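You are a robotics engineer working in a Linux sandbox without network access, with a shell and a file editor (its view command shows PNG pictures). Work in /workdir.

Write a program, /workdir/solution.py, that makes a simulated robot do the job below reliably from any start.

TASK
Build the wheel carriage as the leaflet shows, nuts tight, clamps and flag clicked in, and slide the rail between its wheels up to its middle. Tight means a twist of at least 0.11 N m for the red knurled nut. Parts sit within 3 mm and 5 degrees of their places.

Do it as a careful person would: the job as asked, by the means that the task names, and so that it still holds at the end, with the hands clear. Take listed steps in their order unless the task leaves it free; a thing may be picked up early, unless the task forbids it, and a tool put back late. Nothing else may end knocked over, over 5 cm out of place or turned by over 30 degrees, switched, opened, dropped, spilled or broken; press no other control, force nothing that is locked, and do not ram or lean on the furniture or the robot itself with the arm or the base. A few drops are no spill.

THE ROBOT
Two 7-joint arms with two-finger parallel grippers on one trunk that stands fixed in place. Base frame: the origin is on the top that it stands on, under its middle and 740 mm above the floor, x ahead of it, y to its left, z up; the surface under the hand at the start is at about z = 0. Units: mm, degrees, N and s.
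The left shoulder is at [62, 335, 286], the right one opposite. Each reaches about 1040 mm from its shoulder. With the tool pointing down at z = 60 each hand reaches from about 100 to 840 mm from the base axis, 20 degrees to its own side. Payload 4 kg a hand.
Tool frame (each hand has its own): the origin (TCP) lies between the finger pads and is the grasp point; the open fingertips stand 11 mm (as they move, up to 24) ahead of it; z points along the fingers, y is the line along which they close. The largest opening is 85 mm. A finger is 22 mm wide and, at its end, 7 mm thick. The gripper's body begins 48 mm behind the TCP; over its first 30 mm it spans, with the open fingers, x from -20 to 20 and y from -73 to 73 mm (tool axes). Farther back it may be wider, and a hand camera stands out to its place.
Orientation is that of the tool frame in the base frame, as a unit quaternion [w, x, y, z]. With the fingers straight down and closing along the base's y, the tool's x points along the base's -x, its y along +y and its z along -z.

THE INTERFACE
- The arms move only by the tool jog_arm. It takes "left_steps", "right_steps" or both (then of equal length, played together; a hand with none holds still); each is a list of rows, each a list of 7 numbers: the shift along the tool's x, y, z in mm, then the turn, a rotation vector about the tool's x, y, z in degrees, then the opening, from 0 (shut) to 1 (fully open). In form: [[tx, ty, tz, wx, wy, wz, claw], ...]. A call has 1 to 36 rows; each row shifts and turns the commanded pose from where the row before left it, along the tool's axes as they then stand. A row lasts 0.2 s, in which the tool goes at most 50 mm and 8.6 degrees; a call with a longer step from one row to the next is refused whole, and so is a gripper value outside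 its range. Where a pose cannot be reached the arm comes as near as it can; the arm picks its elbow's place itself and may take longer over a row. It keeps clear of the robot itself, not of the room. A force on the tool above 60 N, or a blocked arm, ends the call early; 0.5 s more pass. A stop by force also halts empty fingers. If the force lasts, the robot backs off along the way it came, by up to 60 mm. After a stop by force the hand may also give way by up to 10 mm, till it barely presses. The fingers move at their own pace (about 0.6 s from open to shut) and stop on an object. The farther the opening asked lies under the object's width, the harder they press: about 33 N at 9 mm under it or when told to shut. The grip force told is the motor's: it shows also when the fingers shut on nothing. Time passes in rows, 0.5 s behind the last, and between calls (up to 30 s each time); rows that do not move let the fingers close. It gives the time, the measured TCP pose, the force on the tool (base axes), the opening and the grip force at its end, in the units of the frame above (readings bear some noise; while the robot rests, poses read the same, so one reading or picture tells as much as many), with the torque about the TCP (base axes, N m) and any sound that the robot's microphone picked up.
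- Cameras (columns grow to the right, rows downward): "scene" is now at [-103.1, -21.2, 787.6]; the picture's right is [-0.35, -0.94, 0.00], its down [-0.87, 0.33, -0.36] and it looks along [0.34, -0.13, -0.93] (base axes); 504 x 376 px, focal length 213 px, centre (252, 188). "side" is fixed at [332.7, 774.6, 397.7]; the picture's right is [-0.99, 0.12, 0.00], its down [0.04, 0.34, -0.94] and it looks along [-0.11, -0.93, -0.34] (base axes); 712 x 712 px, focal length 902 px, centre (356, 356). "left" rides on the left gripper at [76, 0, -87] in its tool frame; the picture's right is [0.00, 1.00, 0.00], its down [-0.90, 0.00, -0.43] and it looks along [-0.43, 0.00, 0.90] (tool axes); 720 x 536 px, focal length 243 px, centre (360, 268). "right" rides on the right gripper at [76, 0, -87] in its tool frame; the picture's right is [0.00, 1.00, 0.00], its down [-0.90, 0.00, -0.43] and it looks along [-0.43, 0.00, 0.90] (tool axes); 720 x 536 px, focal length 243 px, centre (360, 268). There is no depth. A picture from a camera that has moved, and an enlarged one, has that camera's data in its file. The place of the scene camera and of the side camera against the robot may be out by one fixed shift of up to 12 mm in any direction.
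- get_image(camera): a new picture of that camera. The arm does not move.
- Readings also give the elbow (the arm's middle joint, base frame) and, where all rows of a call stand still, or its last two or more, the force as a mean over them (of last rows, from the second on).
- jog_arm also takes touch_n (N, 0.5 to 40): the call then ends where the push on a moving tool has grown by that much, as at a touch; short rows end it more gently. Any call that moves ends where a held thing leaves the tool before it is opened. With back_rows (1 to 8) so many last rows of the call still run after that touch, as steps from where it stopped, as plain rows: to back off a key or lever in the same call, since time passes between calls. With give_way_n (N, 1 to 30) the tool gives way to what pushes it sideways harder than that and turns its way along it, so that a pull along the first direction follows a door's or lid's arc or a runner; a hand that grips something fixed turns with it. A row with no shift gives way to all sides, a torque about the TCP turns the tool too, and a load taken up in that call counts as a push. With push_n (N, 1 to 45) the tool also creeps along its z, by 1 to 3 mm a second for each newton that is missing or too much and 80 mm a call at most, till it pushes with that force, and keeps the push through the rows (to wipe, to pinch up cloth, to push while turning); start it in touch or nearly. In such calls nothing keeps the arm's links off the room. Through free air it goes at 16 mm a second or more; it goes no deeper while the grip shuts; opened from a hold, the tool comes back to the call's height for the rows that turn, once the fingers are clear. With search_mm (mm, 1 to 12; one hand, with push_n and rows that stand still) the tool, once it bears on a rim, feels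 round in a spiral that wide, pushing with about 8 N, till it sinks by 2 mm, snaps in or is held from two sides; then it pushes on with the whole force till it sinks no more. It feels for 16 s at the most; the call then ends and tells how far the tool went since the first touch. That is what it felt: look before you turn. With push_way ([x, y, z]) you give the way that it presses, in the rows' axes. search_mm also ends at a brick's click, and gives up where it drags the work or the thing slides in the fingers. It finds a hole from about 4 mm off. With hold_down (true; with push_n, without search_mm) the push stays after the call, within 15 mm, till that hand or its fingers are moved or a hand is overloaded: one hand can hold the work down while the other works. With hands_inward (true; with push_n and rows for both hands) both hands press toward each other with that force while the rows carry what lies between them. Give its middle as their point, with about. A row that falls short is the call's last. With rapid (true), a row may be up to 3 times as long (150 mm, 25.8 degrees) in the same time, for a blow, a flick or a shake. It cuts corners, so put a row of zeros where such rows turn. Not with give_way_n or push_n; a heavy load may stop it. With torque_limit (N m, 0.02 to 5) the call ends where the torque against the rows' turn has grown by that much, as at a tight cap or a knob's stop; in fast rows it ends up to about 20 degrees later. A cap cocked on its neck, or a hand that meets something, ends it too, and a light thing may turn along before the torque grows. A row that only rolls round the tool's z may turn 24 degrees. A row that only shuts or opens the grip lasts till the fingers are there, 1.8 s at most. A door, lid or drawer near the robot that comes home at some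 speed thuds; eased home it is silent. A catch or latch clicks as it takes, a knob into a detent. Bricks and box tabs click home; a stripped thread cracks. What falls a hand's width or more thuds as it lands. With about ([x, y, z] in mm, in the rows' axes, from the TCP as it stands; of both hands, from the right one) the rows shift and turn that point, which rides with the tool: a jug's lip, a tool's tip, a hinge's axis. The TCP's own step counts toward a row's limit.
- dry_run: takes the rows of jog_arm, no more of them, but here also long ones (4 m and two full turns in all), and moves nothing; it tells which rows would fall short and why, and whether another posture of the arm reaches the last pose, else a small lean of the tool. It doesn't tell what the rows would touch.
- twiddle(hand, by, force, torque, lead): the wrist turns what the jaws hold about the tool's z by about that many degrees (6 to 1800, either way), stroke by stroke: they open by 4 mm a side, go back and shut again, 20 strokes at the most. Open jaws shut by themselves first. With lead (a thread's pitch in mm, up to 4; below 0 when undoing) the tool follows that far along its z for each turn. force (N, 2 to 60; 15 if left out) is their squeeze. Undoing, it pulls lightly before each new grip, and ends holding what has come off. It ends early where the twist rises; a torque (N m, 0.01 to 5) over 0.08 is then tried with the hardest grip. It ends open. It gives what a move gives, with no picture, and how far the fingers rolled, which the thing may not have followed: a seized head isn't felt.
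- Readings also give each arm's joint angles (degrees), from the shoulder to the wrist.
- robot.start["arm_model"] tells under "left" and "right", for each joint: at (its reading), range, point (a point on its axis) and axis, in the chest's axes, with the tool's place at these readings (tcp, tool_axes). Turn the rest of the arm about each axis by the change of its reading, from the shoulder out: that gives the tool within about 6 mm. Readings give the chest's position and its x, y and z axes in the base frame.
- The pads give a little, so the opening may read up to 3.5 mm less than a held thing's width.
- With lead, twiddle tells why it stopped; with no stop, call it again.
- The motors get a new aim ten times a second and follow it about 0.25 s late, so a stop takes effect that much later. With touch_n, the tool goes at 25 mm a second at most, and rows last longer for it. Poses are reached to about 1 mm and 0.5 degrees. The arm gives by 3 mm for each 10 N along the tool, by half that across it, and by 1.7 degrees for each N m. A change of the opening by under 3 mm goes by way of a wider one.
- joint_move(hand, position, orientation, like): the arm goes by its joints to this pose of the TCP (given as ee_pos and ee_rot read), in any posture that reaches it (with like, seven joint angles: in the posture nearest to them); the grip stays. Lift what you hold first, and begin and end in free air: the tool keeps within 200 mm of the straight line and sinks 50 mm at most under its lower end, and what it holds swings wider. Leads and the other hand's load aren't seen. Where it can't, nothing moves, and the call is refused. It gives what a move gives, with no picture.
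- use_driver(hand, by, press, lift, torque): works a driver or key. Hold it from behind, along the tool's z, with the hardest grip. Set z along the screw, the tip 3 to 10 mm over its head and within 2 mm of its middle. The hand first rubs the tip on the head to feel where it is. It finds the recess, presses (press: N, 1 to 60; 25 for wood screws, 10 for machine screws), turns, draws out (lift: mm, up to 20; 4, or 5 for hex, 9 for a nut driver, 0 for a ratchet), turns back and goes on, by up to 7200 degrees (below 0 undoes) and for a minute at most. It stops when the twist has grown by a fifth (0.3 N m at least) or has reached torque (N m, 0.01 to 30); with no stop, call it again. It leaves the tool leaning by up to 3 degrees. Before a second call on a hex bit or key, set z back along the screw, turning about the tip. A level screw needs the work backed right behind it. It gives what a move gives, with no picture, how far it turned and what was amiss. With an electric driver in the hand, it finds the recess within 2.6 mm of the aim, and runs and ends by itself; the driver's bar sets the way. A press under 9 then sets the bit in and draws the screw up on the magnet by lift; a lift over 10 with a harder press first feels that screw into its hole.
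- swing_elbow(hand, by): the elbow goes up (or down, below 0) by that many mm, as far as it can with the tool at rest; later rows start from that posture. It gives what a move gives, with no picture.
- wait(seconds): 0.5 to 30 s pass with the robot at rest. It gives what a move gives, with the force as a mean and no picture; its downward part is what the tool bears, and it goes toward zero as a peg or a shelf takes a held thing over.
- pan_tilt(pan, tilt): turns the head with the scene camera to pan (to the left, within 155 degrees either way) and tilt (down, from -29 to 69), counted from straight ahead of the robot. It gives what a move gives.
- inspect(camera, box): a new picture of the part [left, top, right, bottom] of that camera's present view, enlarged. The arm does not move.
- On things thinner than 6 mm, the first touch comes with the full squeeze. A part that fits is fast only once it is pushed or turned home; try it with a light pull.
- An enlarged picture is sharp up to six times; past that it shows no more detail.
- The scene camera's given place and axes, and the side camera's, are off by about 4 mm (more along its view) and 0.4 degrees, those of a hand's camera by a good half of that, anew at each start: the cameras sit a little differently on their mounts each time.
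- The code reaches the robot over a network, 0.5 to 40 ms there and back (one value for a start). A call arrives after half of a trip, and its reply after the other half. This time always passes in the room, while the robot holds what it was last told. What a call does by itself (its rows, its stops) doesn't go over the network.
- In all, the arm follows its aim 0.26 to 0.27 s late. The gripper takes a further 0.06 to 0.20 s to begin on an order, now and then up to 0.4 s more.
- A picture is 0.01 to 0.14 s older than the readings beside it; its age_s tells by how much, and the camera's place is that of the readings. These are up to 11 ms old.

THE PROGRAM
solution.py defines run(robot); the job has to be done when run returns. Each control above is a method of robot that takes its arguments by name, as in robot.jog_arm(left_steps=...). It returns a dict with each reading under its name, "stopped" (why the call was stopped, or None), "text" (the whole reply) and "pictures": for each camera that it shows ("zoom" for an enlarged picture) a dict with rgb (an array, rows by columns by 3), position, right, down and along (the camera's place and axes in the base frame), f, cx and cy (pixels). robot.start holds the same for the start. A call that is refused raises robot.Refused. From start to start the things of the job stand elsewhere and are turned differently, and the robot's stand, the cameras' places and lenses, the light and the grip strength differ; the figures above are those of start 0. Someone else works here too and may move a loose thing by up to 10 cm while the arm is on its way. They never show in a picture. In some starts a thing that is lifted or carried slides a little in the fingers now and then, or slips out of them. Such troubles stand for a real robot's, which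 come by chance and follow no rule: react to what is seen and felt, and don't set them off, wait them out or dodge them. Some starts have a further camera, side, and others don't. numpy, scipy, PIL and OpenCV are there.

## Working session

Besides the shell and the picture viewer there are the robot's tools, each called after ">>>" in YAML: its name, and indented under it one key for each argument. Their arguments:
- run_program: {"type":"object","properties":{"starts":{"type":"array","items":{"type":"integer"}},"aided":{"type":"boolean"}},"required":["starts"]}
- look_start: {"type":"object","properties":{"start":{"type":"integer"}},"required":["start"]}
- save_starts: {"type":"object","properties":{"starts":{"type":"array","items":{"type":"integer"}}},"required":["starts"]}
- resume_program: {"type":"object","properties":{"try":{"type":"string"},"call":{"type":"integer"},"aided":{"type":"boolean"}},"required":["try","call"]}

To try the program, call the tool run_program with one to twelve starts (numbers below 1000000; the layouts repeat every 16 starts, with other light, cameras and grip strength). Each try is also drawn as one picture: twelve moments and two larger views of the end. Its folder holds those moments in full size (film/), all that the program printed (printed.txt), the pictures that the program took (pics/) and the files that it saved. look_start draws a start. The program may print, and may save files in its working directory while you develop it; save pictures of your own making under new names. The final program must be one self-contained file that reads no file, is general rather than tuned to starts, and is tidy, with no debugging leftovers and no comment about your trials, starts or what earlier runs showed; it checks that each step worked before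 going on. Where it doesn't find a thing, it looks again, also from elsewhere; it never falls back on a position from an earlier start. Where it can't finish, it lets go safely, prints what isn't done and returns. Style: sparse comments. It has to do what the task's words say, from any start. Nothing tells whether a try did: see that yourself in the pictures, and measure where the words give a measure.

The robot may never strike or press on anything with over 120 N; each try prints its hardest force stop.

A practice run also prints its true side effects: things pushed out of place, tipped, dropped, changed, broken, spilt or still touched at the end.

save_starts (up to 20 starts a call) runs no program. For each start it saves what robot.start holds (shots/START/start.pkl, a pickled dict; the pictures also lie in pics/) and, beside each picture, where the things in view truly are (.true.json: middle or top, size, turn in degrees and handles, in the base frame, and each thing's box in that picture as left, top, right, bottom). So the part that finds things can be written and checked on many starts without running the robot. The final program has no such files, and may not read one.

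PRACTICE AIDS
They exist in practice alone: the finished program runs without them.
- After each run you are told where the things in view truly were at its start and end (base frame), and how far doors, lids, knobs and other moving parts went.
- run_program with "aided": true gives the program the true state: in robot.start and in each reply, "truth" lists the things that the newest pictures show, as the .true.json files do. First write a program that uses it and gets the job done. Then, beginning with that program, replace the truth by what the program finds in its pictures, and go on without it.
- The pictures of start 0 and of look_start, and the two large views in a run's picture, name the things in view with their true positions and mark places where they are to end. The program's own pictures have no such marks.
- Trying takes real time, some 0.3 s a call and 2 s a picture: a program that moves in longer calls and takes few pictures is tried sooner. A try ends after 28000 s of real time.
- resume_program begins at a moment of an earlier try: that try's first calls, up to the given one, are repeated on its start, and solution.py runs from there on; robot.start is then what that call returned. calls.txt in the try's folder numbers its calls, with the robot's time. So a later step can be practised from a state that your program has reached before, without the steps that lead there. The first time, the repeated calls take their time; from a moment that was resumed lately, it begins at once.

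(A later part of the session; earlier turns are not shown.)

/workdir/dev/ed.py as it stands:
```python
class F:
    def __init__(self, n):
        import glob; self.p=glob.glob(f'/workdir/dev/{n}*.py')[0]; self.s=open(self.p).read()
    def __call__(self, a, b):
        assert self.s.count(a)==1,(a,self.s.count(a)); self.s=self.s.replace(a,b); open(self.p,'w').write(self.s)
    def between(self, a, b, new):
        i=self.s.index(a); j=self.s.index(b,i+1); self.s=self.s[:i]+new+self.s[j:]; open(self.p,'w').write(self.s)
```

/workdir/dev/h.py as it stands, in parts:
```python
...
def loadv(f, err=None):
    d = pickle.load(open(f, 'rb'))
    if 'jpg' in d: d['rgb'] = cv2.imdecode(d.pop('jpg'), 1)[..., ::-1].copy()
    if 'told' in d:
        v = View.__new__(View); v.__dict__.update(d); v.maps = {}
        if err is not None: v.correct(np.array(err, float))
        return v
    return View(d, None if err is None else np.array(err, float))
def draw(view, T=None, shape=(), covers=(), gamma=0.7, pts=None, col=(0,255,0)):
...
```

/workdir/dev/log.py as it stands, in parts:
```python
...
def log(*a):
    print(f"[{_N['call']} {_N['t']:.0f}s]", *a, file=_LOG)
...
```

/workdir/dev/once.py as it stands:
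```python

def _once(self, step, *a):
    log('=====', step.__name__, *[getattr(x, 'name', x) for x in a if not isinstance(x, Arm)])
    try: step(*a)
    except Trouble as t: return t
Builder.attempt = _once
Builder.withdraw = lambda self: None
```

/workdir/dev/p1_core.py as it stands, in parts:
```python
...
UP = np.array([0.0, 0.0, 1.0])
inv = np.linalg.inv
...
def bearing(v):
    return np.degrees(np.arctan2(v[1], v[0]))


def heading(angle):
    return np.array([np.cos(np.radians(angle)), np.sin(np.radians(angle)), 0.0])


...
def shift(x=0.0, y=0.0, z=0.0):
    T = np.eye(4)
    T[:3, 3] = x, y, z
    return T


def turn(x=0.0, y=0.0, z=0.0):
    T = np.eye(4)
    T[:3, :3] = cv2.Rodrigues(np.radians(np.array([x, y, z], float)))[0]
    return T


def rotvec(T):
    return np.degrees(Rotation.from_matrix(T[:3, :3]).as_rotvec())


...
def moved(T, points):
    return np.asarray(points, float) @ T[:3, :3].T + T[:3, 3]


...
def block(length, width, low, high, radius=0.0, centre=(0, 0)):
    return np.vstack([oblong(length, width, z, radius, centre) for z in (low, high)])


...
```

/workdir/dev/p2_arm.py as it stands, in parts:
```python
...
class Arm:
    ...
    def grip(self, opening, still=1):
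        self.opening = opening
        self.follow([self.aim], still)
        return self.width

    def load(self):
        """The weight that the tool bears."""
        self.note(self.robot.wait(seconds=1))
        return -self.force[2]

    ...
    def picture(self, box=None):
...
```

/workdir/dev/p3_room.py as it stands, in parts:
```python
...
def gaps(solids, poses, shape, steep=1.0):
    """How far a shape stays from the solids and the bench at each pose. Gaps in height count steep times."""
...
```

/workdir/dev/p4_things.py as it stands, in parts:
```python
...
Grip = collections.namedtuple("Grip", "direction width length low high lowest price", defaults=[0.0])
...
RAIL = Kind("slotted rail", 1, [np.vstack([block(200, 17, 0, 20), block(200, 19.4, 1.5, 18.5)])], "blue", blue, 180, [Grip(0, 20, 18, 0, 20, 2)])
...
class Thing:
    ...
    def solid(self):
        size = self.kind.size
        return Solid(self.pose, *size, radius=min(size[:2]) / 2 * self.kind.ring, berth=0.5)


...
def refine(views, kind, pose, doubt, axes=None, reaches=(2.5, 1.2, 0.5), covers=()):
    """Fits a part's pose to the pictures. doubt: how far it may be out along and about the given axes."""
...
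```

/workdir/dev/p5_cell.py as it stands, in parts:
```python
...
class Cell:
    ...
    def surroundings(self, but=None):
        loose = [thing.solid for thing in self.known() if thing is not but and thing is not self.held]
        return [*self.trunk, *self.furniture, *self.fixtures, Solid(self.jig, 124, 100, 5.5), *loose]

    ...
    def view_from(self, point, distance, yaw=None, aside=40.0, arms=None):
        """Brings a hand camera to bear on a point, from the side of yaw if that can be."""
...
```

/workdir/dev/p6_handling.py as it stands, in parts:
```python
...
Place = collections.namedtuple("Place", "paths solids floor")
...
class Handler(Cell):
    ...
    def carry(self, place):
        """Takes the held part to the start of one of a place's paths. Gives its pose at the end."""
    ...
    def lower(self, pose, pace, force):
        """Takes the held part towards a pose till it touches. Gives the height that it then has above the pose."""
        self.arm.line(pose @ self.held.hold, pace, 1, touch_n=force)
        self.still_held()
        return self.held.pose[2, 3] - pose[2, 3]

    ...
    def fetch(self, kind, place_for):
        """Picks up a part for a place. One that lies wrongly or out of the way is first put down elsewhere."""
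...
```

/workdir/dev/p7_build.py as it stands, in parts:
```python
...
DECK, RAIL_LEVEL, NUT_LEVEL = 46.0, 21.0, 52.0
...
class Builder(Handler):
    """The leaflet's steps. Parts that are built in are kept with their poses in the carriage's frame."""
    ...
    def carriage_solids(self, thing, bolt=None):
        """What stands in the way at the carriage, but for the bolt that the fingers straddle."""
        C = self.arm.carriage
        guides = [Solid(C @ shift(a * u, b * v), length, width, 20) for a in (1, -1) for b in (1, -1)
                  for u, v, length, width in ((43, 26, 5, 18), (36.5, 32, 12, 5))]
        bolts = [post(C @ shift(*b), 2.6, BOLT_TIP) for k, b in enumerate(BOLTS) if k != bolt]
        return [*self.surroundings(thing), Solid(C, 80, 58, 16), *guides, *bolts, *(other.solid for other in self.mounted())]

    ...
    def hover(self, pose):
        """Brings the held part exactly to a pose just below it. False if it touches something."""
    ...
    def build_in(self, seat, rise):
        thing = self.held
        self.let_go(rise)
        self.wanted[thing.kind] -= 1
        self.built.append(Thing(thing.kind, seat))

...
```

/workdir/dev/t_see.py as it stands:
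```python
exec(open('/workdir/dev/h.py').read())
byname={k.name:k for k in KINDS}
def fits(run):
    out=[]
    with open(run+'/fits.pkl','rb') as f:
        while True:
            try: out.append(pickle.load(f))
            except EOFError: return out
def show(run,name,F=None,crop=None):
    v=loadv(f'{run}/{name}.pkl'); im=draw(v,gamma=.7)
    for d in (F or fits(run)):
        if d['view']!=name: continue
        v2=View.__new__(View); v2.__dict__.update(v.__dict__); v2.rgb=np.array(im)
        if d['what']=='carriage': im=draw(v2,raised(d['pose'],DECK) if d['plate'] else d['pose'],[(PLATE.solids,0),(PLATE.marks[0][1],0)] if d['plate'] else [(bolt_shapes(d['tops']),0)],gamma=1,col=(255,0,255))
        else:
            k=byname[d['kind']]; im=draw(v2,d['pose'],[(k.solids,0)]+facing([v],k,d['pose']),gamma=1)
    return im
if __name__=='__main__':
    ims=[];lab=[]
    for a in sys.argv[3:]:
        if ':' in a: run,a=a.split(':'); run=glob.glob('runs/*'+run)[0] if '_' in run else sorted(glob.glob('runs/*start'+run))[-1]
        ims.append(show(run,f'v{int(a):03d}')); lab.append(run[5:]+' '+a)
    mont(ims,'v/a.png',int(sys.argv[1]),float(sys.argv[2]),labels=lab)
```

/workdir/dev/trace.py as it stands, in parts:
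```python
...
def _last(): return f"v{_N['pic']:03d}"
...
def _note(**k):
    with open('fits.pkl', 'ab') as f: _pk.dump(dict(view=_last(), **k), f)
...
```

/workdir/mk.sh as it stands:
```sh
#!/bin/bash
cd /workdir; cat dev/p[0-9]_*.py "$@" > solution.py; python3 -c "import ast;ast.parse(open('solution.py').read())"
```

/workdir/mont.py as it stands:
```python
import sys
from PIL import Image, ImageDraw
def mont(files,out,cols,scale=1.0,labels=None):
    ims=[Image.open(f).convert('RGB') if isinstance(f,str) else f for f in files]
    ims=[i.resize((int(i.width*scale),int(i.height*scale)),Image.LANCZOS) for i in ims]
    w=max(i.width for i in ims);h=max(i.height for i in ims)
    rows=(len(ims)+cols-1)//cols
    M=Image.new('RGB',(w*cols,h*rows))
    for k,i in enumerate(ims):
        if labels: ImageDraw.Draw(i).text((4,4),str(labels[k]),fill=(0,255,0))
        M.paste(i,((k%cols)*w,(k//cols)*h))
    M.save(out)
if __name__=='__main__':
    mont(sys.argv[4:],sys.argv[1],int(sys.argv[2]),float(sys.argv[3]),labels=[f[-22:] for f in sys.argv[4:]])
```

```bash
cd /workdir; grep -v " go " runs/023_start43/log.txt | cut -c1-260 | head -110
```

```text
[461 0s] ===== click_in sensor flag (0, 18.56) real 1
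[463 1112s] jump left True [ 14.  25. -56. 111.  26.  56.  82.] [ 53.  15.  -3. 113.   1.  51. 108.]
[469 1118s] examine v002 True flag [ 367.9 -248.9   21.8] tilt 0 yaw 84 sc 2.42
[472 1123s] best left price 1.7 [ 367.9 -248.9   39.7] yaw -96 swing 0 open 26 of 12
[476 1130s] picked v003 sensor flag w 12.0 12.0 hold [-0.4 -0.  16.8] r [ 0.  -0.1  0. ]
[479 1133s] best left price 0.7 [263.7   8.7  77.7] yaw -89 swing 0 open None of 2
[481 1134s] hold v004 moved [-0.4 -0.1  0. ] 0.0deg w 12.0 shares [0.96] pres 0.37
[481 1134s] carriage v004 [0.3 0.3] -0.7deg [0.96]
[482 1137s] lower to 55.0 f6: +-1.2 side [1.4 0.3] F [-0.7  0.6  0.5] 
[483 1138s] lower to 55.0 f6: +-0.8 side [ 0.5 -1. ] F [ 0.3 -0.1  0.7] 
[485 1140s] load -0.3 False
[486 1142s] lower to 50.0 f3: +2.2 side [-0.6 -0. ] F [-0.3  0.5  1. ] STOP
[487 1146s] jog_arm the left tool went since the first touch: [2.0, 0.4, -5.2] | heard: snap | stopped in row 3 (left hand): it sank and bears again, or is held from two sides; the commanded pose is now the measured one
[488 1148s] load -0.2 True
[490 1150s] ===== click_in belt clamp (29, -14) real 45
[496 1156s] examine v006 True clamp [ 334.1 -228.6   16.2] tilt 0 yaw 84 sc 2.67
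[499 1161s] best left price 1.8 [ 334.1 -228.6   44. ] yaw -96 swing 0 open 34 of 4
[503 1168s] picked v007 belt clamp w 20.1 20.1 hold [-1.   0.  27.5] r [ 0.  0. -0.]
[506 1170s] best left price 0.1 [231.3 -21.4  83.4] yaw -90 swing 0 open None of 2
[508 1171s] hold v008 moved [0.  0.1 0. ] 0.0deg w 20.1 shares [0.76] pres 0.91
[508 1171s] carriage v008 [0.9 0.4] -0.0deg [0.87]
[509 1174s] lower to 55.0 f6: +-0.5 side [0.7 0.3] F [-0.7 -0.2  0.5] 
[510 1175s] lower to 55.0 f6: +-0.6 side [0.9 0.5] F [ 0.1  0.1 -0.5] 
[512 1177s] load 0.8 True
[513 1179s] lower to 50.0 f3: +1.4 side [1. 0.] F [-0.3 -0.9  1.3] STOP
[514 1183s] jog_arm the left tool went since the first touch: [-0.5, 2.0, -4.8] | heard: snap | stopped in row 3 (left hand): it sank and bears again, or is held from two sides; the commanded pose is now the measured one
[515 1185s] load -2.6 True
[517 1187s] ===== click_in belt clamp (-29, -14) real 94
[523 1194s] examine v010 True clamp [ 287.2 -254.1    7. ] tilt 90 yaw -124 sc 2.40
[526 1198s] best left price 0.5 [ 284.2 -255.2   25.8] yaw -160 swing 0 open 34 of 6
[530 1204s] picked v011 belt clamp w 20.1 20.1 hold [-3.6  0.  18.4] r [  0.  -89.9   0. ]
[533 1206s] best left price 0.0 [ 241.7 -132.5   24.9] yaw -160 swing 0 open None of 12
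[534 1206s] hold v012 moved [ 0.1  0.1 -0. ] 0.0deg w 20.1 shares [0.73] pres 0.98
[535 1210s] lower to 3.5 f3: +3.8 side [ 0.5 -0.1] F [-0.3  0.9  0. ] STOP
[543 1217s] examine v014 True clamp [ 245.7 -131.6    6.9] tilt 90 yaw -177 sc 2.41
[546 1224s] best left price 6.8 [ 229.7 -137.4   26.4] yaw -160 swing 45 open 34 of 10
[550 1231s] picked v015 belt clamp w 20.0 20.0 hold [ 1.5  0.  25.7] r [  0.  -45.1  -0. ]
[551 1231s] dry left_steps left hand would fall short: row 5 (row 5: the arm would meet the other arm; short by 26.0 mm and 0.0 degrees; another posture of the arm reaches the last pose)
[552 1231s] dry left_steps left hand would fall short: row 5 (row 5: the arm would meet the other arm; short by 26.0 mm and 0.0 degrees; another posture of the arm reaches the last pose)
[553 1231s] dry left_steps left hand would fall short: row 4, 5, 6, 7 (row 4: the arm would meet the other arm; short by 4.0 mm and 0.0 degrees; another posture of the arm reaches the last pose)
[558 1244s] jump left True [ 97.  45.  47.  82.  -5.  78. -72.] [ 72.  39.   1.  80.  22.  82. -96.]
[561 1247s] best left price 1.3 [340.4 -77.9  27. ] yaw 60 swing 45 open None of 7
[562 1247s] hold v016 moved [ 0.   0.4 -0. ] 0.0deg w 20.0 shares [0.7] pres 0.92
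[563 1251s] lower to -3.0 f3: +2.4 side [0.5 0.3] F [ 1.1 -0.3  0.9] STOP
[572 1266s] jump left True [ 25.  39. -49.  88.  31.  68.  28.] [54. 30.  1. 88. -0. 62. 54.]
[575 1269s] examine v018 True clamp [350.5 -61.8   9.9] tilt 0 yaw 61 sc 2.70
[578 1273s] best left price 1.8 [350.5 -61.8  37.7] yaw -119 swing 0 open 34 of 4
[582 1279s] picked v019 belt clamp w 20.2 20.2 hold [ 0.3 -0.  28.2] r [-0.   0.1 -0. ]
[585 1283s] best left price 0.2 [231.8  37.1  84.1] yaw -90 swing 0 open None of 2
[587 1284s] hold v020 moved [-0.1  0.1 -0. ] 0.0deg w 20.2 shares [0.8] pres 0.92
[587 1284s] carriage v020 [-1.  -0.8] 1.3deg [0.84]
[588 1286s] lower to 55.0 f6: +-0.6 side [-0.  -0.2] F [ 0.1 -0.2  0.7] 
[589 1288s] lower to 55.0 f6: +-0.4 side [ 0.2 -0.3] F [-0.5 -0.4 -0.4] 
[591 1290s] load -0.1 True
[592 1292s] lower to 50.0 f3: +0.0 side [-0.   1.5] F [-0.3 -0.6  0.2] 
[593 1293s] jog_arm the left tool went since the first touch: [-0.1, 0.0, -0.5] | heard: snap | stopped in row 3 (left hand): it sank and bears again, or is held from two sides; the commanded pose is now the measured one
[594 1295s] load -0.6 True
[596 1297s] ===== g real 208
[599 1300s] examine v021 True rail [426.2  42.   10. ] tilt 0 yaw 93 sc 2.48
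[602 1302s] best left price 1.6 [426.2  42.   26.2] yaw -87 swing 0 open 34 of 12
[606 1308s] picked v022 slotted rail w 19.9 19.9 hold [-0.5 -0.  17.9] r [-0.   0.1  0. ]
[609 1312s] best left price 1.1 [243.7  72.1  48.9] yaw -89 swing 0 open None of 2
[611 1314s] lower to 21.0 f6: +1.1 side [0.  0.8] F [-0.1 -0.5 -1.3] 
[612 1321s] lower to 21.0 f7: +1.2 side [-0.2 -0.8] F [-0.9 -0.3 -1. ] 
[615 1323s] carriage v024 [ 0.4 -0.3] -0.1deg [0.57]
[615 1323s] overhang v024 -1.0 39.60000000000127 [([245.0, 10.0, 49.0], -89.0, 0, [46.0, 52.0]), ([243.0, 72.0, 23.0], -89.0, 8, [0.0, 46.0])]
[615 1323s] ===== centre_rail real 246
[618 1325s] best left price 0.7 [246.6 119.4  40.8] yaw -89 swing 15 open 0.1 of 12
[623 1338s] carriage v025 [ 0.8 -0.2] -0.8deg [0.6]
[623 1338s] overhang v025 -1.0 -2.3999999999993236 [([244.0, 9.0, 49.0], -90.0, 0, [46.0, 52.0]), ([245.0, 9.0, 30.0], -89.0, 5, [12.0, 48.0])]
[626 1342s] best left price 0.3 [ 244.9 -103.5   41.3] yaw -90 swing 0 open 0.1 of 15
[631 1350s] carriage v026 [-0.6 -0.1] -0.3deg [0.62]
[631 1350s] overhang v026 1.0 4.800000000000779 [([244.0, 9.0, 49.0], -90.0, 0, [46.0, 52.0]), ([245.0, 9.0, 30.0], -89.0, 5, [12.0, 48.0])]
[634 1351s] best left price 0.3 [ 244.1 -102.9   41.3] yaw -90 swing 0 open 0.1 of 15
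[639 1360s] carriage v027 [0.1 0.1] -0.0deg [0.62]
[639 1360s] overhang v027 1.0 3.000000000000753 [([244.0, 9.0, 49.0], -90.0, 0, [46.0, 52.0]), ([244.0, 11.0, 29.0], -89.0, 6, [12.0, 47.0])]
[642 1361s] best left price 0.3 [ 244.1 -103.    41.3] yaw -90 swing 0 open 0.1 of 15
[647 1369s] carriage v028 [-0.2 -0. ] 0.0deg [0.6]
[647 1369s] overhang v028 1.0 3.000000000000753 [([244.0, 9.0, 49.0], -90.0, 0, [46.0, 52.0]), ([244.0, 11.0, 29.0], -89.0, 6, [12.0, 47.0])]
[650 1371s] best left price 0.3 [ 244.1 -102.8   41.3] yaw -90 swing 0 open 0.1 of 15
[655 1379s] carriage v029 [-0.  -0.3] 0.1deg [0.66]
[655 1379s] overhang v029 1.0 2.8000000000007503 [([244.0, 9.0, 49.0], -90.0, 0, [46.0, 52.0]), ([244.0, 11.0, 29.0], -89.0, 6, [12.0, 47.0])]
[655 1379s] TROUBLE the rail does not stay at its middle
[655 1379s] BACK OFF
[660 1384s] best left price 0.3 [ 244.  -102.8   41.3] yaw -90 swing 0 open 0.1 of 15
[665 1392s] carriage v030 [-0.1  0.1] 0.3deg [0.58]
[665 1392s] overhang v030 1.0 3.6000000000007617 [([244.0, 9.0, 49.0], -90.0, 0, [46.0, 52.0]), ([244.0, 11.0, 29.0], -89.0, 6, [12.0, 47.0])]
[668 1394s] best left price 0.3 [ 244.7 -102.7   41.3] yaw -90 swing 0 open 0.1 of 15
[673 1402s] carriage v031 [-0.1 -0.1] -0.0deg [0.65]
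[673 1402s] overhang v031 1.0 3.8000000000007645 [([244.0, 9.0, 49.0], -90.0, 0, [46.0, 52.0]), ([244.0, 11.0, 29.0], -89.0, 6, [12.0, 47.0])]
[676 1403s] best left price 0.3 [ 244.5 -102.6   41.3] yaw -90 swing 0 open 0.1 of 15
[681 1412s] carriage v032 [0.2 0.3] -0.3deg [0.6]
[681 1412s] overhang v032 1.0 2.6000000000007475 [([244.0, 9.0, 49.0], -90.0, 0, [46.0, 52.0]), ([244.0, 11.0, 29.0], -89.0, 6, [12.0, 47.0])]
[684 1413s] best left price 0.3 [ 244.2 -102.8   41.3] yaw -90 swing 0 open 0.1 of 15
[689 1422s] carriage v033 [-0.1 -0.1] 0.1deg [0.64]
[689 1422s] overhang v033 1.0 3.8000000000007645 [([244.0, 9.0, 49.0], -90.0, 0, [46.0, 52.0]), ([244.0, 11.0, 29.0], -89.0, 6, [12.0, 47.0])]
[692 1423s] best left price 0.3 [ 244.4 -102.7   41.3] yaw -90 swing 0 open 0.1 of 15
[697 1431s] carriage v034 [-0.1  0.3] -0.0deg [0.69]
[697 1431s] overhang v034 1.0 3.8000000000007645 [([244.0, 9.0, 49.0], -90.0, 0, [46.0, 52.0]), ([244.0, 11.0, 29.0], -89.0, 6, [12.0, 47.0])]
[697 1431s] TROUBLE the rail does not stay at its middle
[697 1431s] BACK OFF
[702 1436s] best left price 0.3 [ 244.6 -102.6   41.3] yaw -90 swing 0 open 0.1 of 15
[707 1444s] carriage v035 [ 0.2 -0.3] -0.1deg [0.57]
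[707 1444s] overhang v035 1.0 2.6000000000007475 [([244.0, 9.0, 49.0], -90.0, 0, [46.0, 52.0]), ([244.0, 11.0, 29.0], -89.0, 6, [12.0, 47.0])]
[710 1446s] best left price 0.3 [ 244.1 -102.7   41.3] yaw -90 swing 0 open 0.1 of 15
[715 1454s] carriage v036 [0.3 0.1] 0.0deg [0.63]
[715 1454s] overhang v036 1.0 3.6000000000007617 [([244.0, 9.0, 49.0], -90.0, 0, [46.0, 52.0]), ([244.0, 11.0, 29.0], -89.0, 6, [12.0, 47.0])]
[718 1455s] best left price 0.3 [ 244.3 -103.1   41.3] yaw -90 swing 0 open 0.1 of 15
[723 1463s] carriage v037 [-0.1  0. ] -0.0deg [0.62]
[723 1463s] overhang v037 1.0 2.200000000000742 [([244.0, 9.0, 49.0], -90.0, 0, [46.0, 52.0]), ([244.0, 11.0, 29.0], -89.0, 6, [12.0, 47.0])]
```

View /workdir/runs/023_start43/film.png

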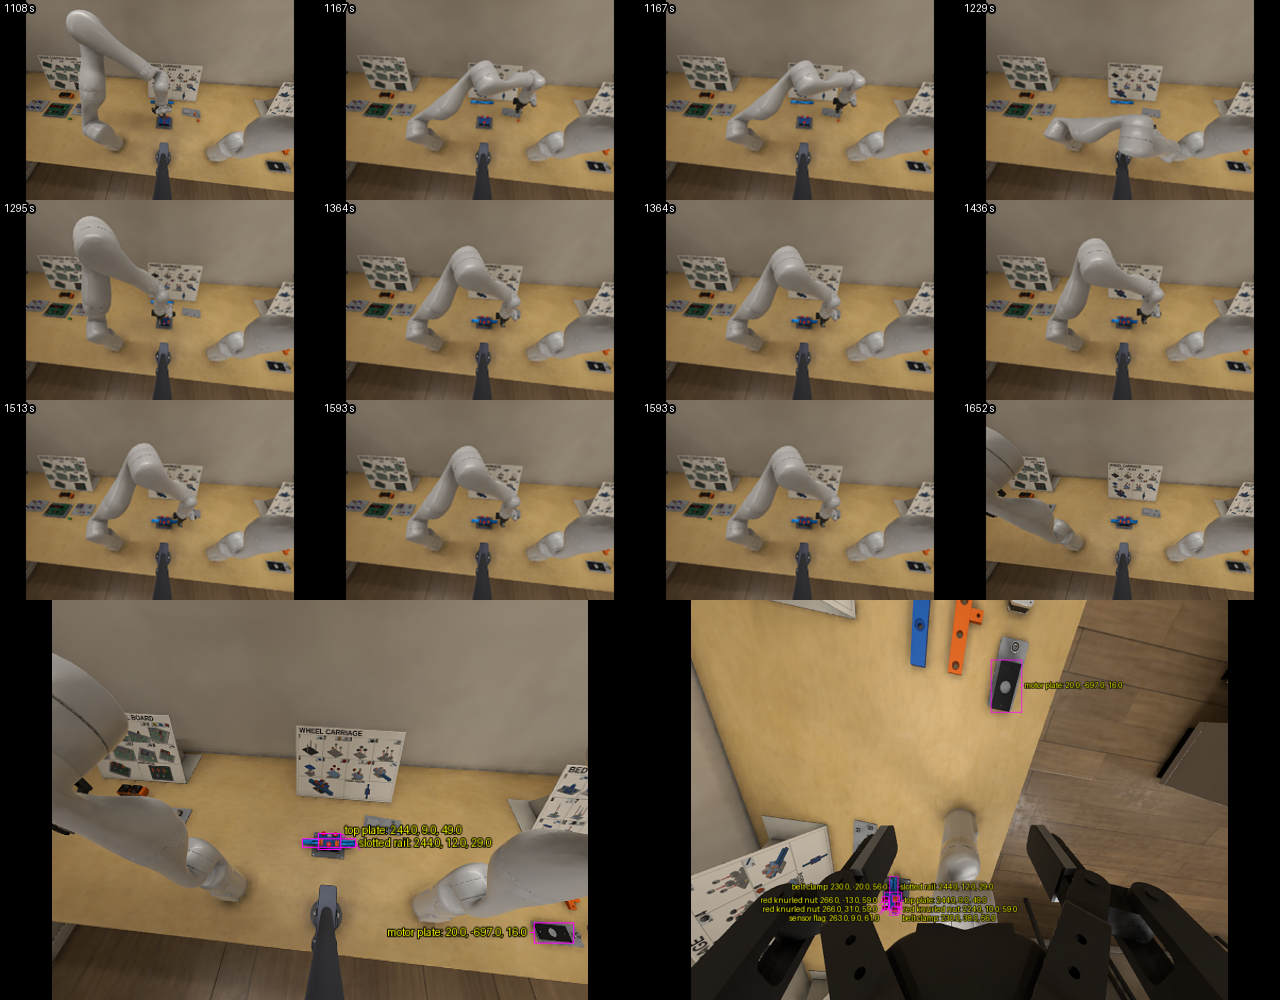

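```bash
cd /workdir; python3 - <<'E'
exec(open('dev/h.py').read())
ims=[draw(loadv(f'runs/023_start43/v{n:03d}.pkl'),gamma=.6) for n in (22,23,24,25,26,27)]
mont(ims,'v/a.png',3,.85)
E
ls runs/023_start43/film | head -20; grep -n "rail" runs/020_start33/log.txt runs/020_start41/log.txt | cut -c1-200
```

```text
00_1108s.png
01_1167s.png
02_1167s.png
03_1229s.png
04_1295s.png
05_1364s.png
06_1364s.png
07_1436s.png
08_1513s.png
09_1593s.png
10_1593s.png
11_1652s.png
runs/020_start33/log.txt:325:[550 1252s] ===== enter_rail real 2371
runs/020_start33/log.txt:327:[553 1254s] examine v087 True rail [461.8  74.8  10. ] tilt 0 yaw 91 sc 2.25
runs/020_start33/log.txt:330:[560 1262s] picked v088 slotted rail w 20.3 20.3 hold [-0.2  0.  15.4] r [ 0. -0. -0.]
runs/020_start33/log.txt:338:[571 1286s] ===== centre_rail real 2442
runs/020_start41/log.txt:304:[497 1248s] ===== enter_rail real 2453
runs/020_start41/log.txt:306:[500 1250s] examine v081 True rail [ 352.2 -142.2   10. ] tilt 0 yaw 134 sc 2.17
runs/020_start41/log.txt:309:[507 1258s] picked v082 slotted rail w 20.1 20.1 hold [-1.7 -0.  15.8] r [ 0.  -0.1  0. ]
runs/020_start41/log.txt:316:[519 1281s] ===== centre_rail real 2515
```

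View /workdir/v/a.png

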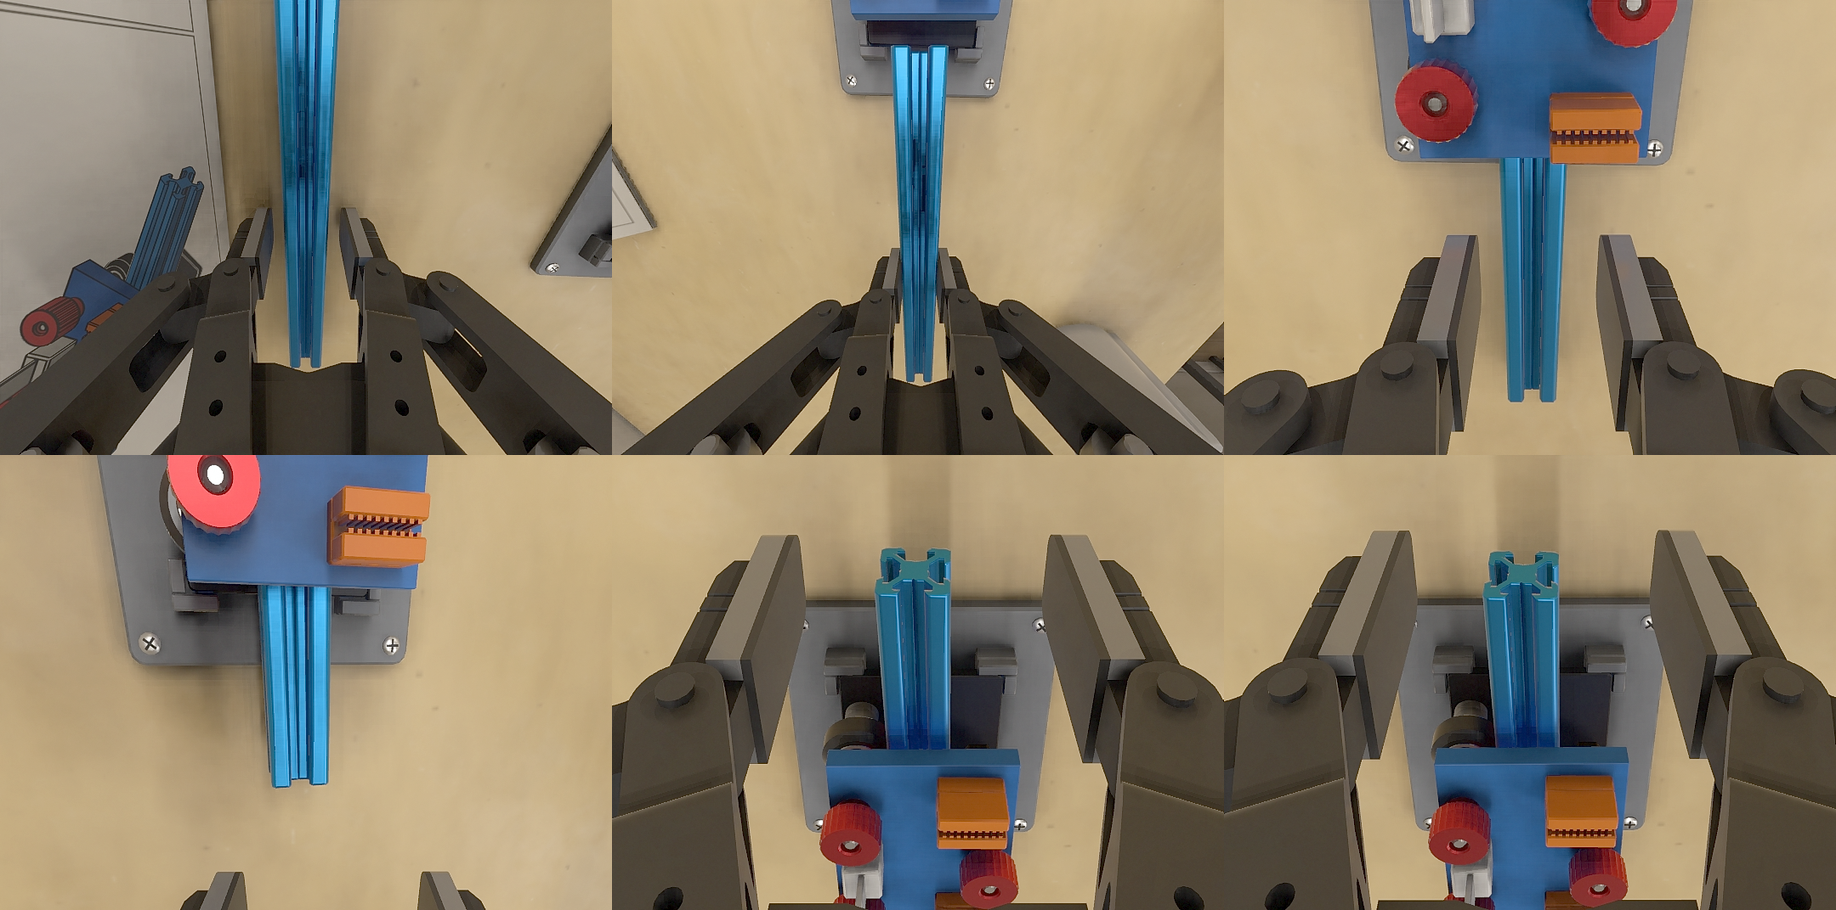

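```bash
cd /workdir
python3 - <<'E'
exec(open('dev/ed.py').read())
f=F('p4')
f('"direction width length low high lowest price", defaults=[0.0])','"direction width length low high lowest price along", defaults=[0.0, 0.0])')
f('[Grip(0, 20, 18, 0, 20, 2)])','[Grip(0, 20, 18, 0, 20, 2, along=-62)])')
f=F('p6')
f('''    middle = (grip.low + grip.high) / 2 * UP
''','''    middle = grip.along * heading(grip.direction) + (grip.low + grip.high) / 2 * UP
''')
E
cat > dev/x7.py <<'E'

def _tr(c):
    return [(t['centre'], t['yaw'], t['tilt'], t['foot_top_z']) for t in c.robot.truth or [] if t['name'] in ('slotted rail', 'top plate')]
def _enter(self):
    def place_for(thing):
        C = self.arm.carriage
        paths = [[C @ shift(side * u, 0, RAIL_LEVEL + up) @ turn(z=90 + 90 * side) for u, up in ((155, 30), (155, 0), (0, 0))] for side in (1, -1)]
        body = np.c_[RAIL.skin, np.zeros(len(RAIL.skin))]
        paths = [path for path in paths if gaps(self.surroundings(thing), path, body).min() > 2]
        return Place(paths, self.carriage_solids(thing), None)
    self.fetch(RAIL, place_for)
    arm, rail = self.arm, self.held
    def look(what):
        v = arm.picture(); T = v.tool @ inv(rail.hold)
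        sh, seen = refine([v], RAIL, T, [1, 1, 2, 0, 2, 1], rail.pose)
        d = inv(T) @ seen
        log(what, _last(), _tr(self), 'believed', moved(T, RAIL.middle), 'fit', sh, d[:3, 3], rotvec(d), 'torque', arm.torque * 100)
        _note(what='hold', kind=RAIL.name, pose=T)
        return v
    arm.load(); look('lifted')
    seat = inv(arm.carriage) @ self.carry(place_for(rail))
    arm.load(); view = look('carried')
    _, seen = refine([view], RAIL, view.tool @ inv(rail.hold), [1, 1, 0, 0, 0, 1], rail.pose)
    rail.hold = inv(seen) @ view.tool
    end = arm.carriage @ seat
    start = end @ shift(-150)
    self.hover(start); look('start')
    for u in (-125, -100, -70, -35, 0):
        self.lower(end @ shift(u), 3, 7); arm.load(); look(f'at {u}')
    self.build_in(seat, 45)
    arm.picture(); log('released', _tr(self))
    for a in (90, -90):
        self.view_from(moved(arm.carriage, [0, 0, 40]), 150, bearing(arm.carriage[:2, 0]) + a, 0, [arm])
        arm.look(moved(arm.carriage, [0, 0, 40]), 190); log('view', _last(), _tr(self))
        _note(what='hold', kind=RAIL.name, pose=arm.carriage @ seat)
Builder.steps = lambda self: [('rail', lambda: _enter(self))]
E
./mk.sh dev/log.py dev/trace.py dev/resume.py dev/x7.py dev/once.py
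```

```text
(no output)
```

>>> resume_program:
  try: "020_start43"
  call: 461
  aided: true

```text
start 43: the program ran to its end; ended at 1178 s after 51 calls; force stops 0; side effects: none; picture: runs/024_start43/film.png
truly, at the start (base frame, mm): round spacer middle [254.0, -108.0, 5.0], turned -107.0 degrees; guide wheel middle [268.0, 113.0, 5.0], turned 113.0 degrees; round spacer middle [277.0, 163.0, 5.0], turned -10.0 degrees; round spacer middle [276.0, 308.0, 5.0], turned -95.0 degrees; guide wheel middle [353.0, 181.0, 5.0], turned -117.0 degrees; round spacer middle [205.0, 116.0, 5.0], turned 49.0 degrees; guide wheel middle [322.0, 234.0, 5.0], turned -90.0 degrees; round spacer middle [436.0, 188.0, 5.0], turned -179.0 degrees; hex spacer middle [105.0, 35.0, 5.0], turned -6.0 degrees; top plate middle [356.0, -164.0, 18.0], turned -96.0 degrees; slotted rail middle [427.0, 43.0, 10.0], turned -87.0 degrees; red knurled nut middle [127.0, -78.0, 6.0], turned -93.0 degrees; red knurled nut middle [197.0, -95.0, 6.0], turned 15.0 degrees; red knurled nut middle [149.0, -221.0, 6.0], turned 20.0 degrees; belt clamp middle [334.0, -227.0, 16.0], turned -96.0 degrees; belt clamp middle [287.0, -253.0, 7.0], turned 77.0 degrees
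truly, at the end (base frame, mm): round spacer middle [266.0, 32.0, 21.0], turned -169.0 degrees; guide wheel middle [223.0, 10.0, 31.0], turned -5.0 degrees; round spacer middle [266.0, 32.0, 41.0], turned -96.0 degrees; guide wheel middle [266.0, -12.0, 31.0], turned -178.0 degrees; guide wheel middle [266.0, 32.0, 31.0], turned -91.0 degrees; hex spacer middle [223.0, 10.0, 21.0], turned -21.0 degrees; top plate middle [245.0, 11.0, 49.0], turned -90.0 degrees; slotted rail middle [244.0, 8.0, 30.0], turned 90.0 degrees; red knurled nut middle [265.0, -12.0, 59.0], turned -87.0 degrees; red knurled nut middle [224.0, 10.0, 59.0], turned 19.0 degrees; red knurled nut middle [266.0, 32.0, 59.0], turned 27.0 degrees; belt clamp middle [334.0, -227.0, 16.0], turned -96.0 degrees; belt clamp middle [287.0, -253.0, 7.0], turned 77.0 degrees; sensor flag middle [368.0, -248.0, 21.0], turned -96.0 degrees; carriage plate middle [245.0, 10.0, 37.0], turned -90.0 degrees; clamp holder middle [352.0, -204.0, 8.0], turned -96.0 degrees
512 calls 1178 s; real 141 []
```

```bash
cd /workdir; grep -v " go " runs/024_start43/log.txt | cut -c1-300; python3 dev/t_see.py 3 .85 024_start43:2 4 5 10 12 13
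```

```text
[461 0s] ===== <lambda>
[463 1112s] jump left True [ 14.  25. -56. 111.  26.  56.  82.] [ 53.  15.  -3. 113.   1.  51. 108.]
[466 1114s] examine v001 True rail [427.2  42.   10. ] tilt 0 yaw 93 sc 2.45
[469 1118s] best left price 2.6 [424.1 103.9  26.2] yaw -87 swing 0 open 34 of 12
[473 1124s] picked v002 slotted rail w 20.2 20.2 hold [60.9  0.  15.4] r [0. 0. 0.]
[474 1125s] load 0.7 False
[475 1125s] lifted v003 [([245.0, 10.0, 49.0], -90.0, 0, [46.0, 52.0]), ([426.0, 42.0, 56.0], -87.0, 0, [46.0, 66.0])] believed [426.5  40.8  55.6] fit 0.9609375 [-0.   0.   0.9] [0.  0.  0.2] torque [7. 1. 1.]
[479 1133s] jump left True [ 83.  33.  45.  93. -26.  65. -33.] [ 54.  28.  -0.  92.   0.  60. -56.]
[482 1137s] best left price 2.2 [245.7 -52.   46.4] yaw 91 swing 0 open None of 1
[483 1139s] load 0.4 False
[484 1139s] carried v004 [([245.0, 10.0, 49.0], -90.0, 0, [46.0, 52.0]), ([248.0, -147.0, 60.0], 90.0, 0, [50.0, 70.0])] believed [ 248.4 -148.1   60.2] fit 0.9596774193548387 [ 0.1 -0.1  1.2] [ 0.  -0.8 -0.2] torque [-11.  -1.  -4.]
[485 1142s] lower to 21.0 f6: +-0.5 side [1.  0.5] F [ 0.6 -0.2 -1. ] 
[486 1142s] lower to 21.0 f6: +-0.8 side [ 0.1 -1.5] F [-0.2  0.  -1.1] 
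[488 1143s] start v005 [([245.0, 10.0, 49.0], -90.0, 0, [46.0, 52.0]), ([246.0, -142.0, 32.0], 91.0, 0, [22.0, 42.0])] believed [ 246.8 -142.5   31.8] fit 0.975 [0.2 0.  1.7] [-0.  -1.2  0. ] torque [-1. -1.  3.]
[489 1146s] lower to 21.0 f7: +0.6 side [-0.8  0.1] F [ 0.2 -0.1 -1.2] 
[490 1147s] load 0.9 False
[491 1147s] at -125 v006 [([245.0, 10.0, 49.0], -90.0, 0, [46.0, 52.0]), ([245.0, -116.0, 31.0], 91.0, 0, [21.0, 41.0])] believed [ 245.6 -117.1   31.1] fit 0.9508196721311475 [0.2 0.  1.8] [-0.  -1.2  0. ] torque [-6.  0.  0.]
[492 1150s] lower to 21.0 f7: +0.7 side [-0.4  0.1] F [ 0.2 -0.1 -1.1] 
[493 1152s] load 2.0 False
[494 1152s] at -100 v007 [([245.0, 10.0, 49.0], -90.0, 0, [46.0, 52.0]), ([245.0, -91.0, 32.0], 91.0, 0, [21.0, 42.0])] believed [245.7 -92.   31.5] fit 0.9586776859504132 [ 0.2 -0.   1.7] [-0. -1.  0.] torque [-8.  1.  1.]
[495 1154s] lower to 21.0 f7: +0.9 side [-0.5  1.3] F [ 0.7 -0.4 -0.5] 
[496 1156s] load 1.9 False
[497 1156s] at -70 v008 [([245.0, 10.0, 49.0], -91.0, 0, [46.0, 52.0]), ([245.0, -60.0, 31.0], 91.0, 0, [21.0, 42.0])] believed [245.1 -60.8  31.3] fit 0.9752066115702479 [ 0.2 -0.   1.7] [-0.  -1.2 -0.1] torque [-9. -1. -3.]
[498 1159s] lower to 21.0 f7: +-0.1 side [-1.2  0.6] F [ 0.  -0.1 -0.9] 
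[499 1161s] load 0.9 False
[500 1161s] at -35 v009 [([244.0, 11.0, 49.0], -90.0, 0, [46.0, 52.0]), ([244.0, -26.0, 31.0], 91.0, 0, [21.0, 41.0])] believed [244.4 -26.5  31. ] fit 0.9098360655737705 [0.2 0.1 1.2] [ 0.  -1.2  0. ] torque [-5.  2. -1.]
[501 1164s] lower to 21.0 f7: +-0.1 side [-0.8 -0.5] F [ 0.4 -0.2 -0.4] 
[502 1166s] load -0.9 False
[503 1166s] at 0 v010 [([245.0, 11.0, 49.0], -90.0, 0, [46.0, 52.0]), ([244.0, 8.0, 31.0], 91.0, 0, [21.0, 41.0])] believed [244.    7.5  30.9] fit 0.36585365853658536 [ 0.  -0.1  0.9] [-0.  -0.1 -0.2] torque [ 0. -2. -9.]
[506 1168s] released [([245.0, 11.0, 49.0], -90.0, 0, [46.0, 52.0]), ([244.0, 8.0, 30.0], 90.0, 2, [20.0, 41.0])]
[509 1172s] view v012 [([245.0, 11.0, 49.0], -90.0, 0, [46.0, 52.0]), ([244.0, 8.0, 30.0], 90.0, 2, [20.0, 41.0])]
[512 1178s] view v013 [([245.0, 11.0, 49.0], -90.0, 0, [46.0, 52.0]), ([244.0, 8.0, 30.0], 90.0, 2, [20.0, 41.0])]
```

View /workdir/v/a.png

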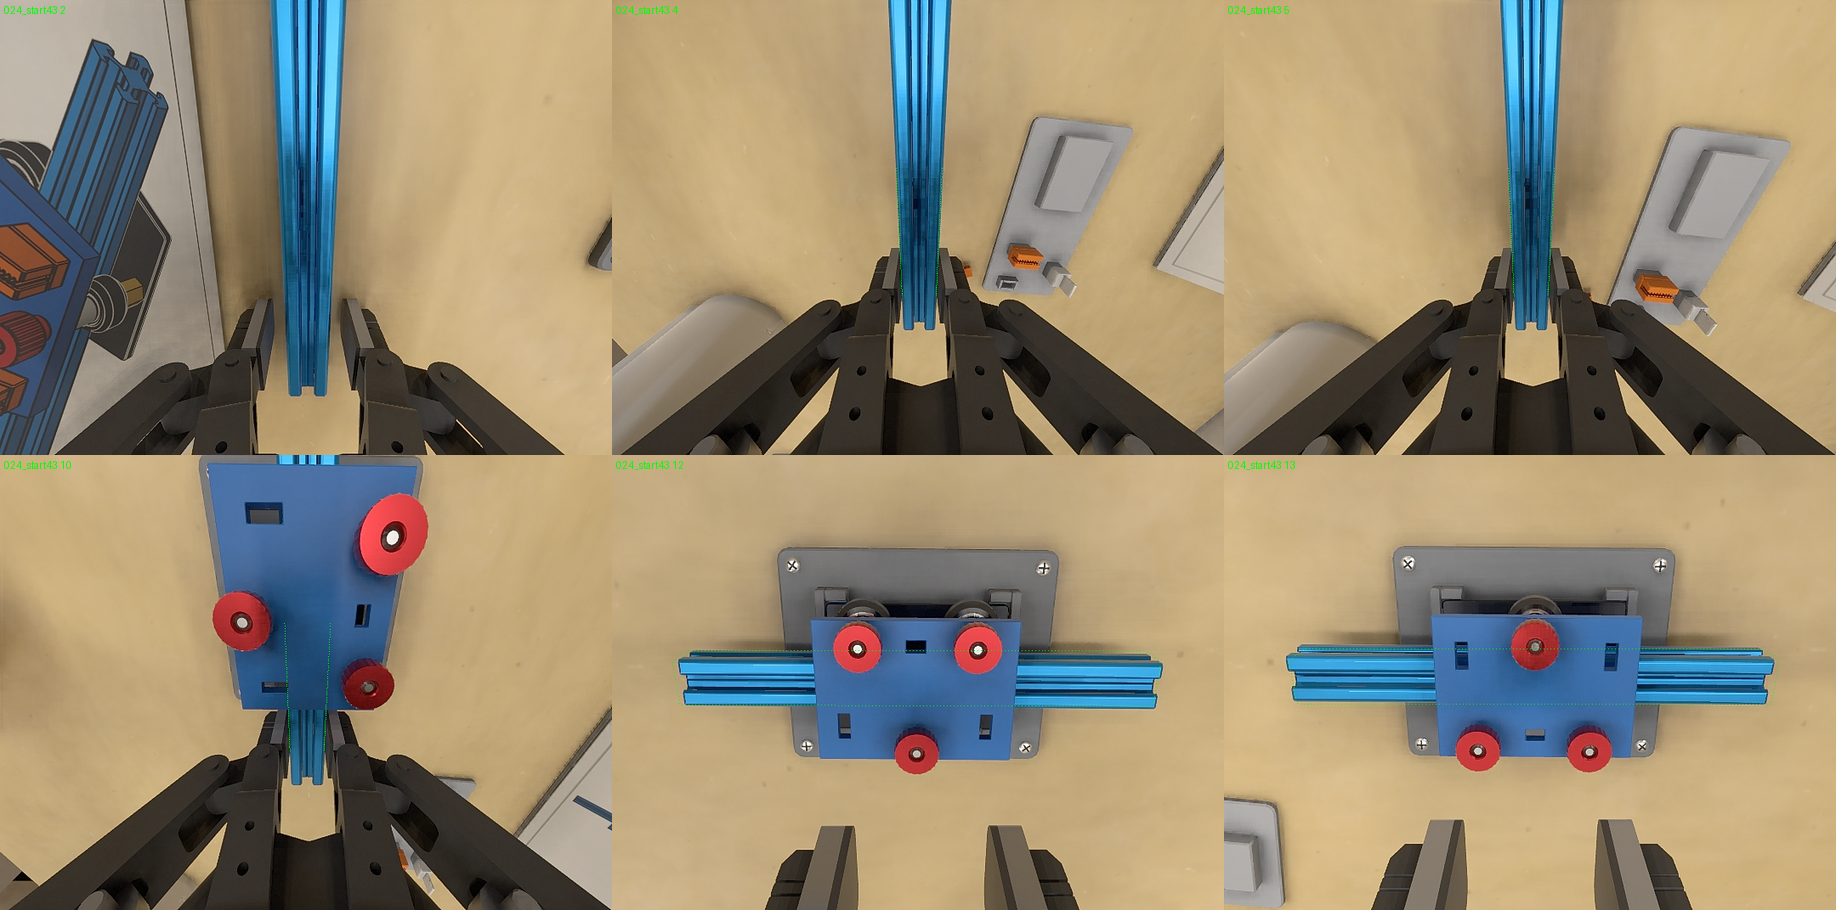

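```bash
cd /workdir; python3 - <<'E'
exec(open('dev/ed.py').read())
f=F('p1')
f('''        points.append((solid[a[i]] * (1 - t) + solid[b[i]] * t)[keep])
''','''        depth = np.maximum((moved(T, solid) - view.eye) @ view.camera[:3, 2:3], 1.0)
        t = t * depth[a[i]] / (t * depth[a[i]] + (1 - t) * depth[b[i]])
        points.append((solid[a[i]] * (1 - t) + solid[b[i]] * t)[keep])
''')
E
cat > /tmp/z.py <<'E'
exec(open('/workdir/dev/t_zoom.py').read().split("if __name__=='__main__':\n    ims")[0])
run='runs/024_start43'
F=fits(run)
def ev(tag):
  print(tag)
  for n in (3,4,5,7,9):
    v=loadv(f'{run}/v{n:03d}.pkl'); T=[d for d in F if d['view']==f'v{n:03d}'][0]['pose']
    out=[]
    for dz,dp in ((0,0),(0,3),(-3,0)):
        G=T@shift(-62,0,10+dz)@turn(y=dp)@shift(62,0,-10)
        sh,seen=refine([v],RAIL,G,[2,1,4,0,4,1],T); d=inv(T)@seen
        out.append(f"{sh:.2f} {moved(d,[-62,0,10])-[-62,0,10]} {rotvec(d)[1:]} front z {moved(d,[100,0,0])[2]:.1f}")
    print(n,' | '.join(out))
ev('as is')
for w,c in ((20,.5),(20,1.0),(19.7,.7)):
    RAIL.solids=[np.vstack([block(200, w-2*c, 0, 20), block(200, w, c, 20-c)])]; ev((w,c))
E
python3 /tmp/z.py
```

```text
as is
3 1.00 [-0.   -0.11  0.73] [-0.52  0.03] front z 2.2 | 1.00 [-0.09 -0.11  0.79] [-0.47  0.03] front z 2.1 | 1.00 [-0.01 -0.11  0.67] [-0.55  0.03] front z 2.2
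4 1.00 [-0.   -0.05  1.17] [-0.03 -0.03] front z 1.2 | 1.00 [-0.09 -0.06  1.28] [ 0.06 -0.03] front z 1.1 | 1.00 [-0.   -0.05  1.09] [-0.07 -0.03] front z 1.3
5 1.00 [ 0.   -0.13  2.01] [0.4  0.18] front z 0.9 | 1.00 [-0.08 -0.14  2.08] [0.45 0.18] front z 0.8 | 1.00 [ 0.01 -0.13  1.95] [0.36 0.18] front z 0.9
7 0.98 [ 0.02 -0.15  2.67] [1.06 0.2 ] front z -0.3 | 0.99 [-0.05 -0.15  2.77] [1.16 0.2 ] front z -0.5 | 0.98 [ 0.03 -0.16  2.58] [1.01 0.21] front z -0.3
9 0.37 [-0.01 -0.2   0.93] [-0.71  0.3 ] front z 2.9 | 0.36 [-0.09 -0.2   2.07] [0.71 0.28] front z 0.1 | 0.35 [-0.01 -0.22  1.13] [-0.4   0.32] front z 2.3
(20, 0.5)
3 1.00 [ 0.01 -0.13 -2.91] [-0.47  0.03] front z -1.6 | 1.00 [-0.08 -0.13 -2.86] [-0.42  0.03] front z -1.7 | 1.00 [ 0.   -0.13 -2.97] [-0.5   0.03] front z -1.6
4 1.00 [ 0.   -0.08 -2.47] [ 0.03 -0.03] front z -2.5 | 1.00 [-0.09 -0.08 -2.4 ] [ 0.08 -0.03] front z -2.6 | 1.00 [-0.   -0.07 -2.54] [-0.01 -0.03] front z -2.5
5 1.00 [-0.   -0.15 -1.68] [0.41 0.18] front z -2.8 | 1.00 [-0.08 -0.15 -1.63] [0.46 0.18] front z -2.9 | 1.00 [ 0.   -0.15 -1.74] [0.38 0.18] front z -2.8
7 0.99 [-0.   -0.17 -1.04] [1.06 0.21] front z -4.0 | 0.99 [-0.07 -0.17 -0.93] [1.17 0.21] front z -4.2 | 0.99 [ 0.01 -0.17 -1.09] [1.04 0.21] front z -4.0
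9 0.37 [ 0.02 -0.24 -2.84] [-1.07  0.31] front z 0.2 | 0.36 [-0.09 -0.24 -1.98] [0.21 0.32] front z -2.6 | 0.36 [-0.   -0.24 -2.88] [-0.86  0.33] front z -0.4
(20, 1.0)
3 1.00 [ 0.01 -0.13 -2.42] [-0.48  0.03] front z -1.1 | 1.00 [-0.09 -0.13 -2.36] [-0.42  0.03] front z -1.2 | 1.00 [ 0.   -0.13 -2.48] [-0.51  0.03] front z -1.0
4 1.00 [ 0.   -0.08 -1.96] [ 0.04 -0.02] front z -2.1 | 1.00 [-0.09 -0.07 -1.86] [ 0.11 -0.03] front z -2.2 | 1.00 [-0.   -0.08 -2.03] [-0.   -0.03] front z -2.0
5 1.00 [-0.   -0.15 -1.19] [0.41 0.18] front z -2.3 | 1.00 [-0.08 -0.15 -1.13] [0.46 0.18] front z -2.4 | 1.00 [ 0.   -0.15 -1.24] [0.38 0.18] front z -2.3
7 0.99 [ 0.   -0.17 -0.55] [1.06 0.21] front z -3.5 | 0.99 [-0.06 -0.17 -0.44] [1.15 0.21] front z -3.7 | 0.99 [ 0.02 -0.17 -0.61] [1.03 0.21] front z -3.5
9 0.36 [ 0.02 -0.25 -2.36] [-1.09  0.32] front z 0.7 | 0.35 [-0.09 -0.24 -1.39] [0.35 0.32] front z -2.4 | 0.35 [-0.   -0.24 -2.24] [-0.76  0.31] front z -0.1
(19.7, 0.7)
3 1.00 [ 0.   -0.12 -1.39] [-0.5   0.03] front z 0.0 | 1.00 [-0.09 -0.12 -1.34] [-0.45  0.03] front z -0.1 | 1.00 [-0.   -0.12 -1.45] [-0.53  0.03] front z 0.0
4 1.00 [ 0.   -0.06 -0.92] [ 0.02 -0.03] front z -1.0 | 1.00 [-0.09 -0.06 -0.86] [ 0.07 -0.03] front z -1.1 | 1.00 [-0.   -0.06 -0.99] [-0.02 -0.03] front z -0.9
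5 1.00 [ 0.   -0.15 -0.15] [0.39 0.18] front z -1.3 | 1.00 [-0.08 -0.15 -0.04] [0.47 0.18] front z -1.4 | 1.00 [ 0.   -0.14 -0.25] [0.34 0.18] front z -1.2
7 0.98 [ 0.01 -0.16  0.5 ] [1.05 0.21] front z -2.5 | 0.98 [-0.06 -0.16  0.67] [1.2 0.2] front z -2.7 | 0.98 [ 0.02 -0.16  0.44] [1.02 0.21] front z -2.4
9 0.37 [ 0.01 -0.21 -1.2 ] [-0.82  0.29] front z 1.1 | 0.35 [-0.09 -0.23 -0.16] [0.53 0.31] front z -1.7 | 0.34 [-0.01 -0.23 -1.17] [-0.75  0.31] front z 1.0
```

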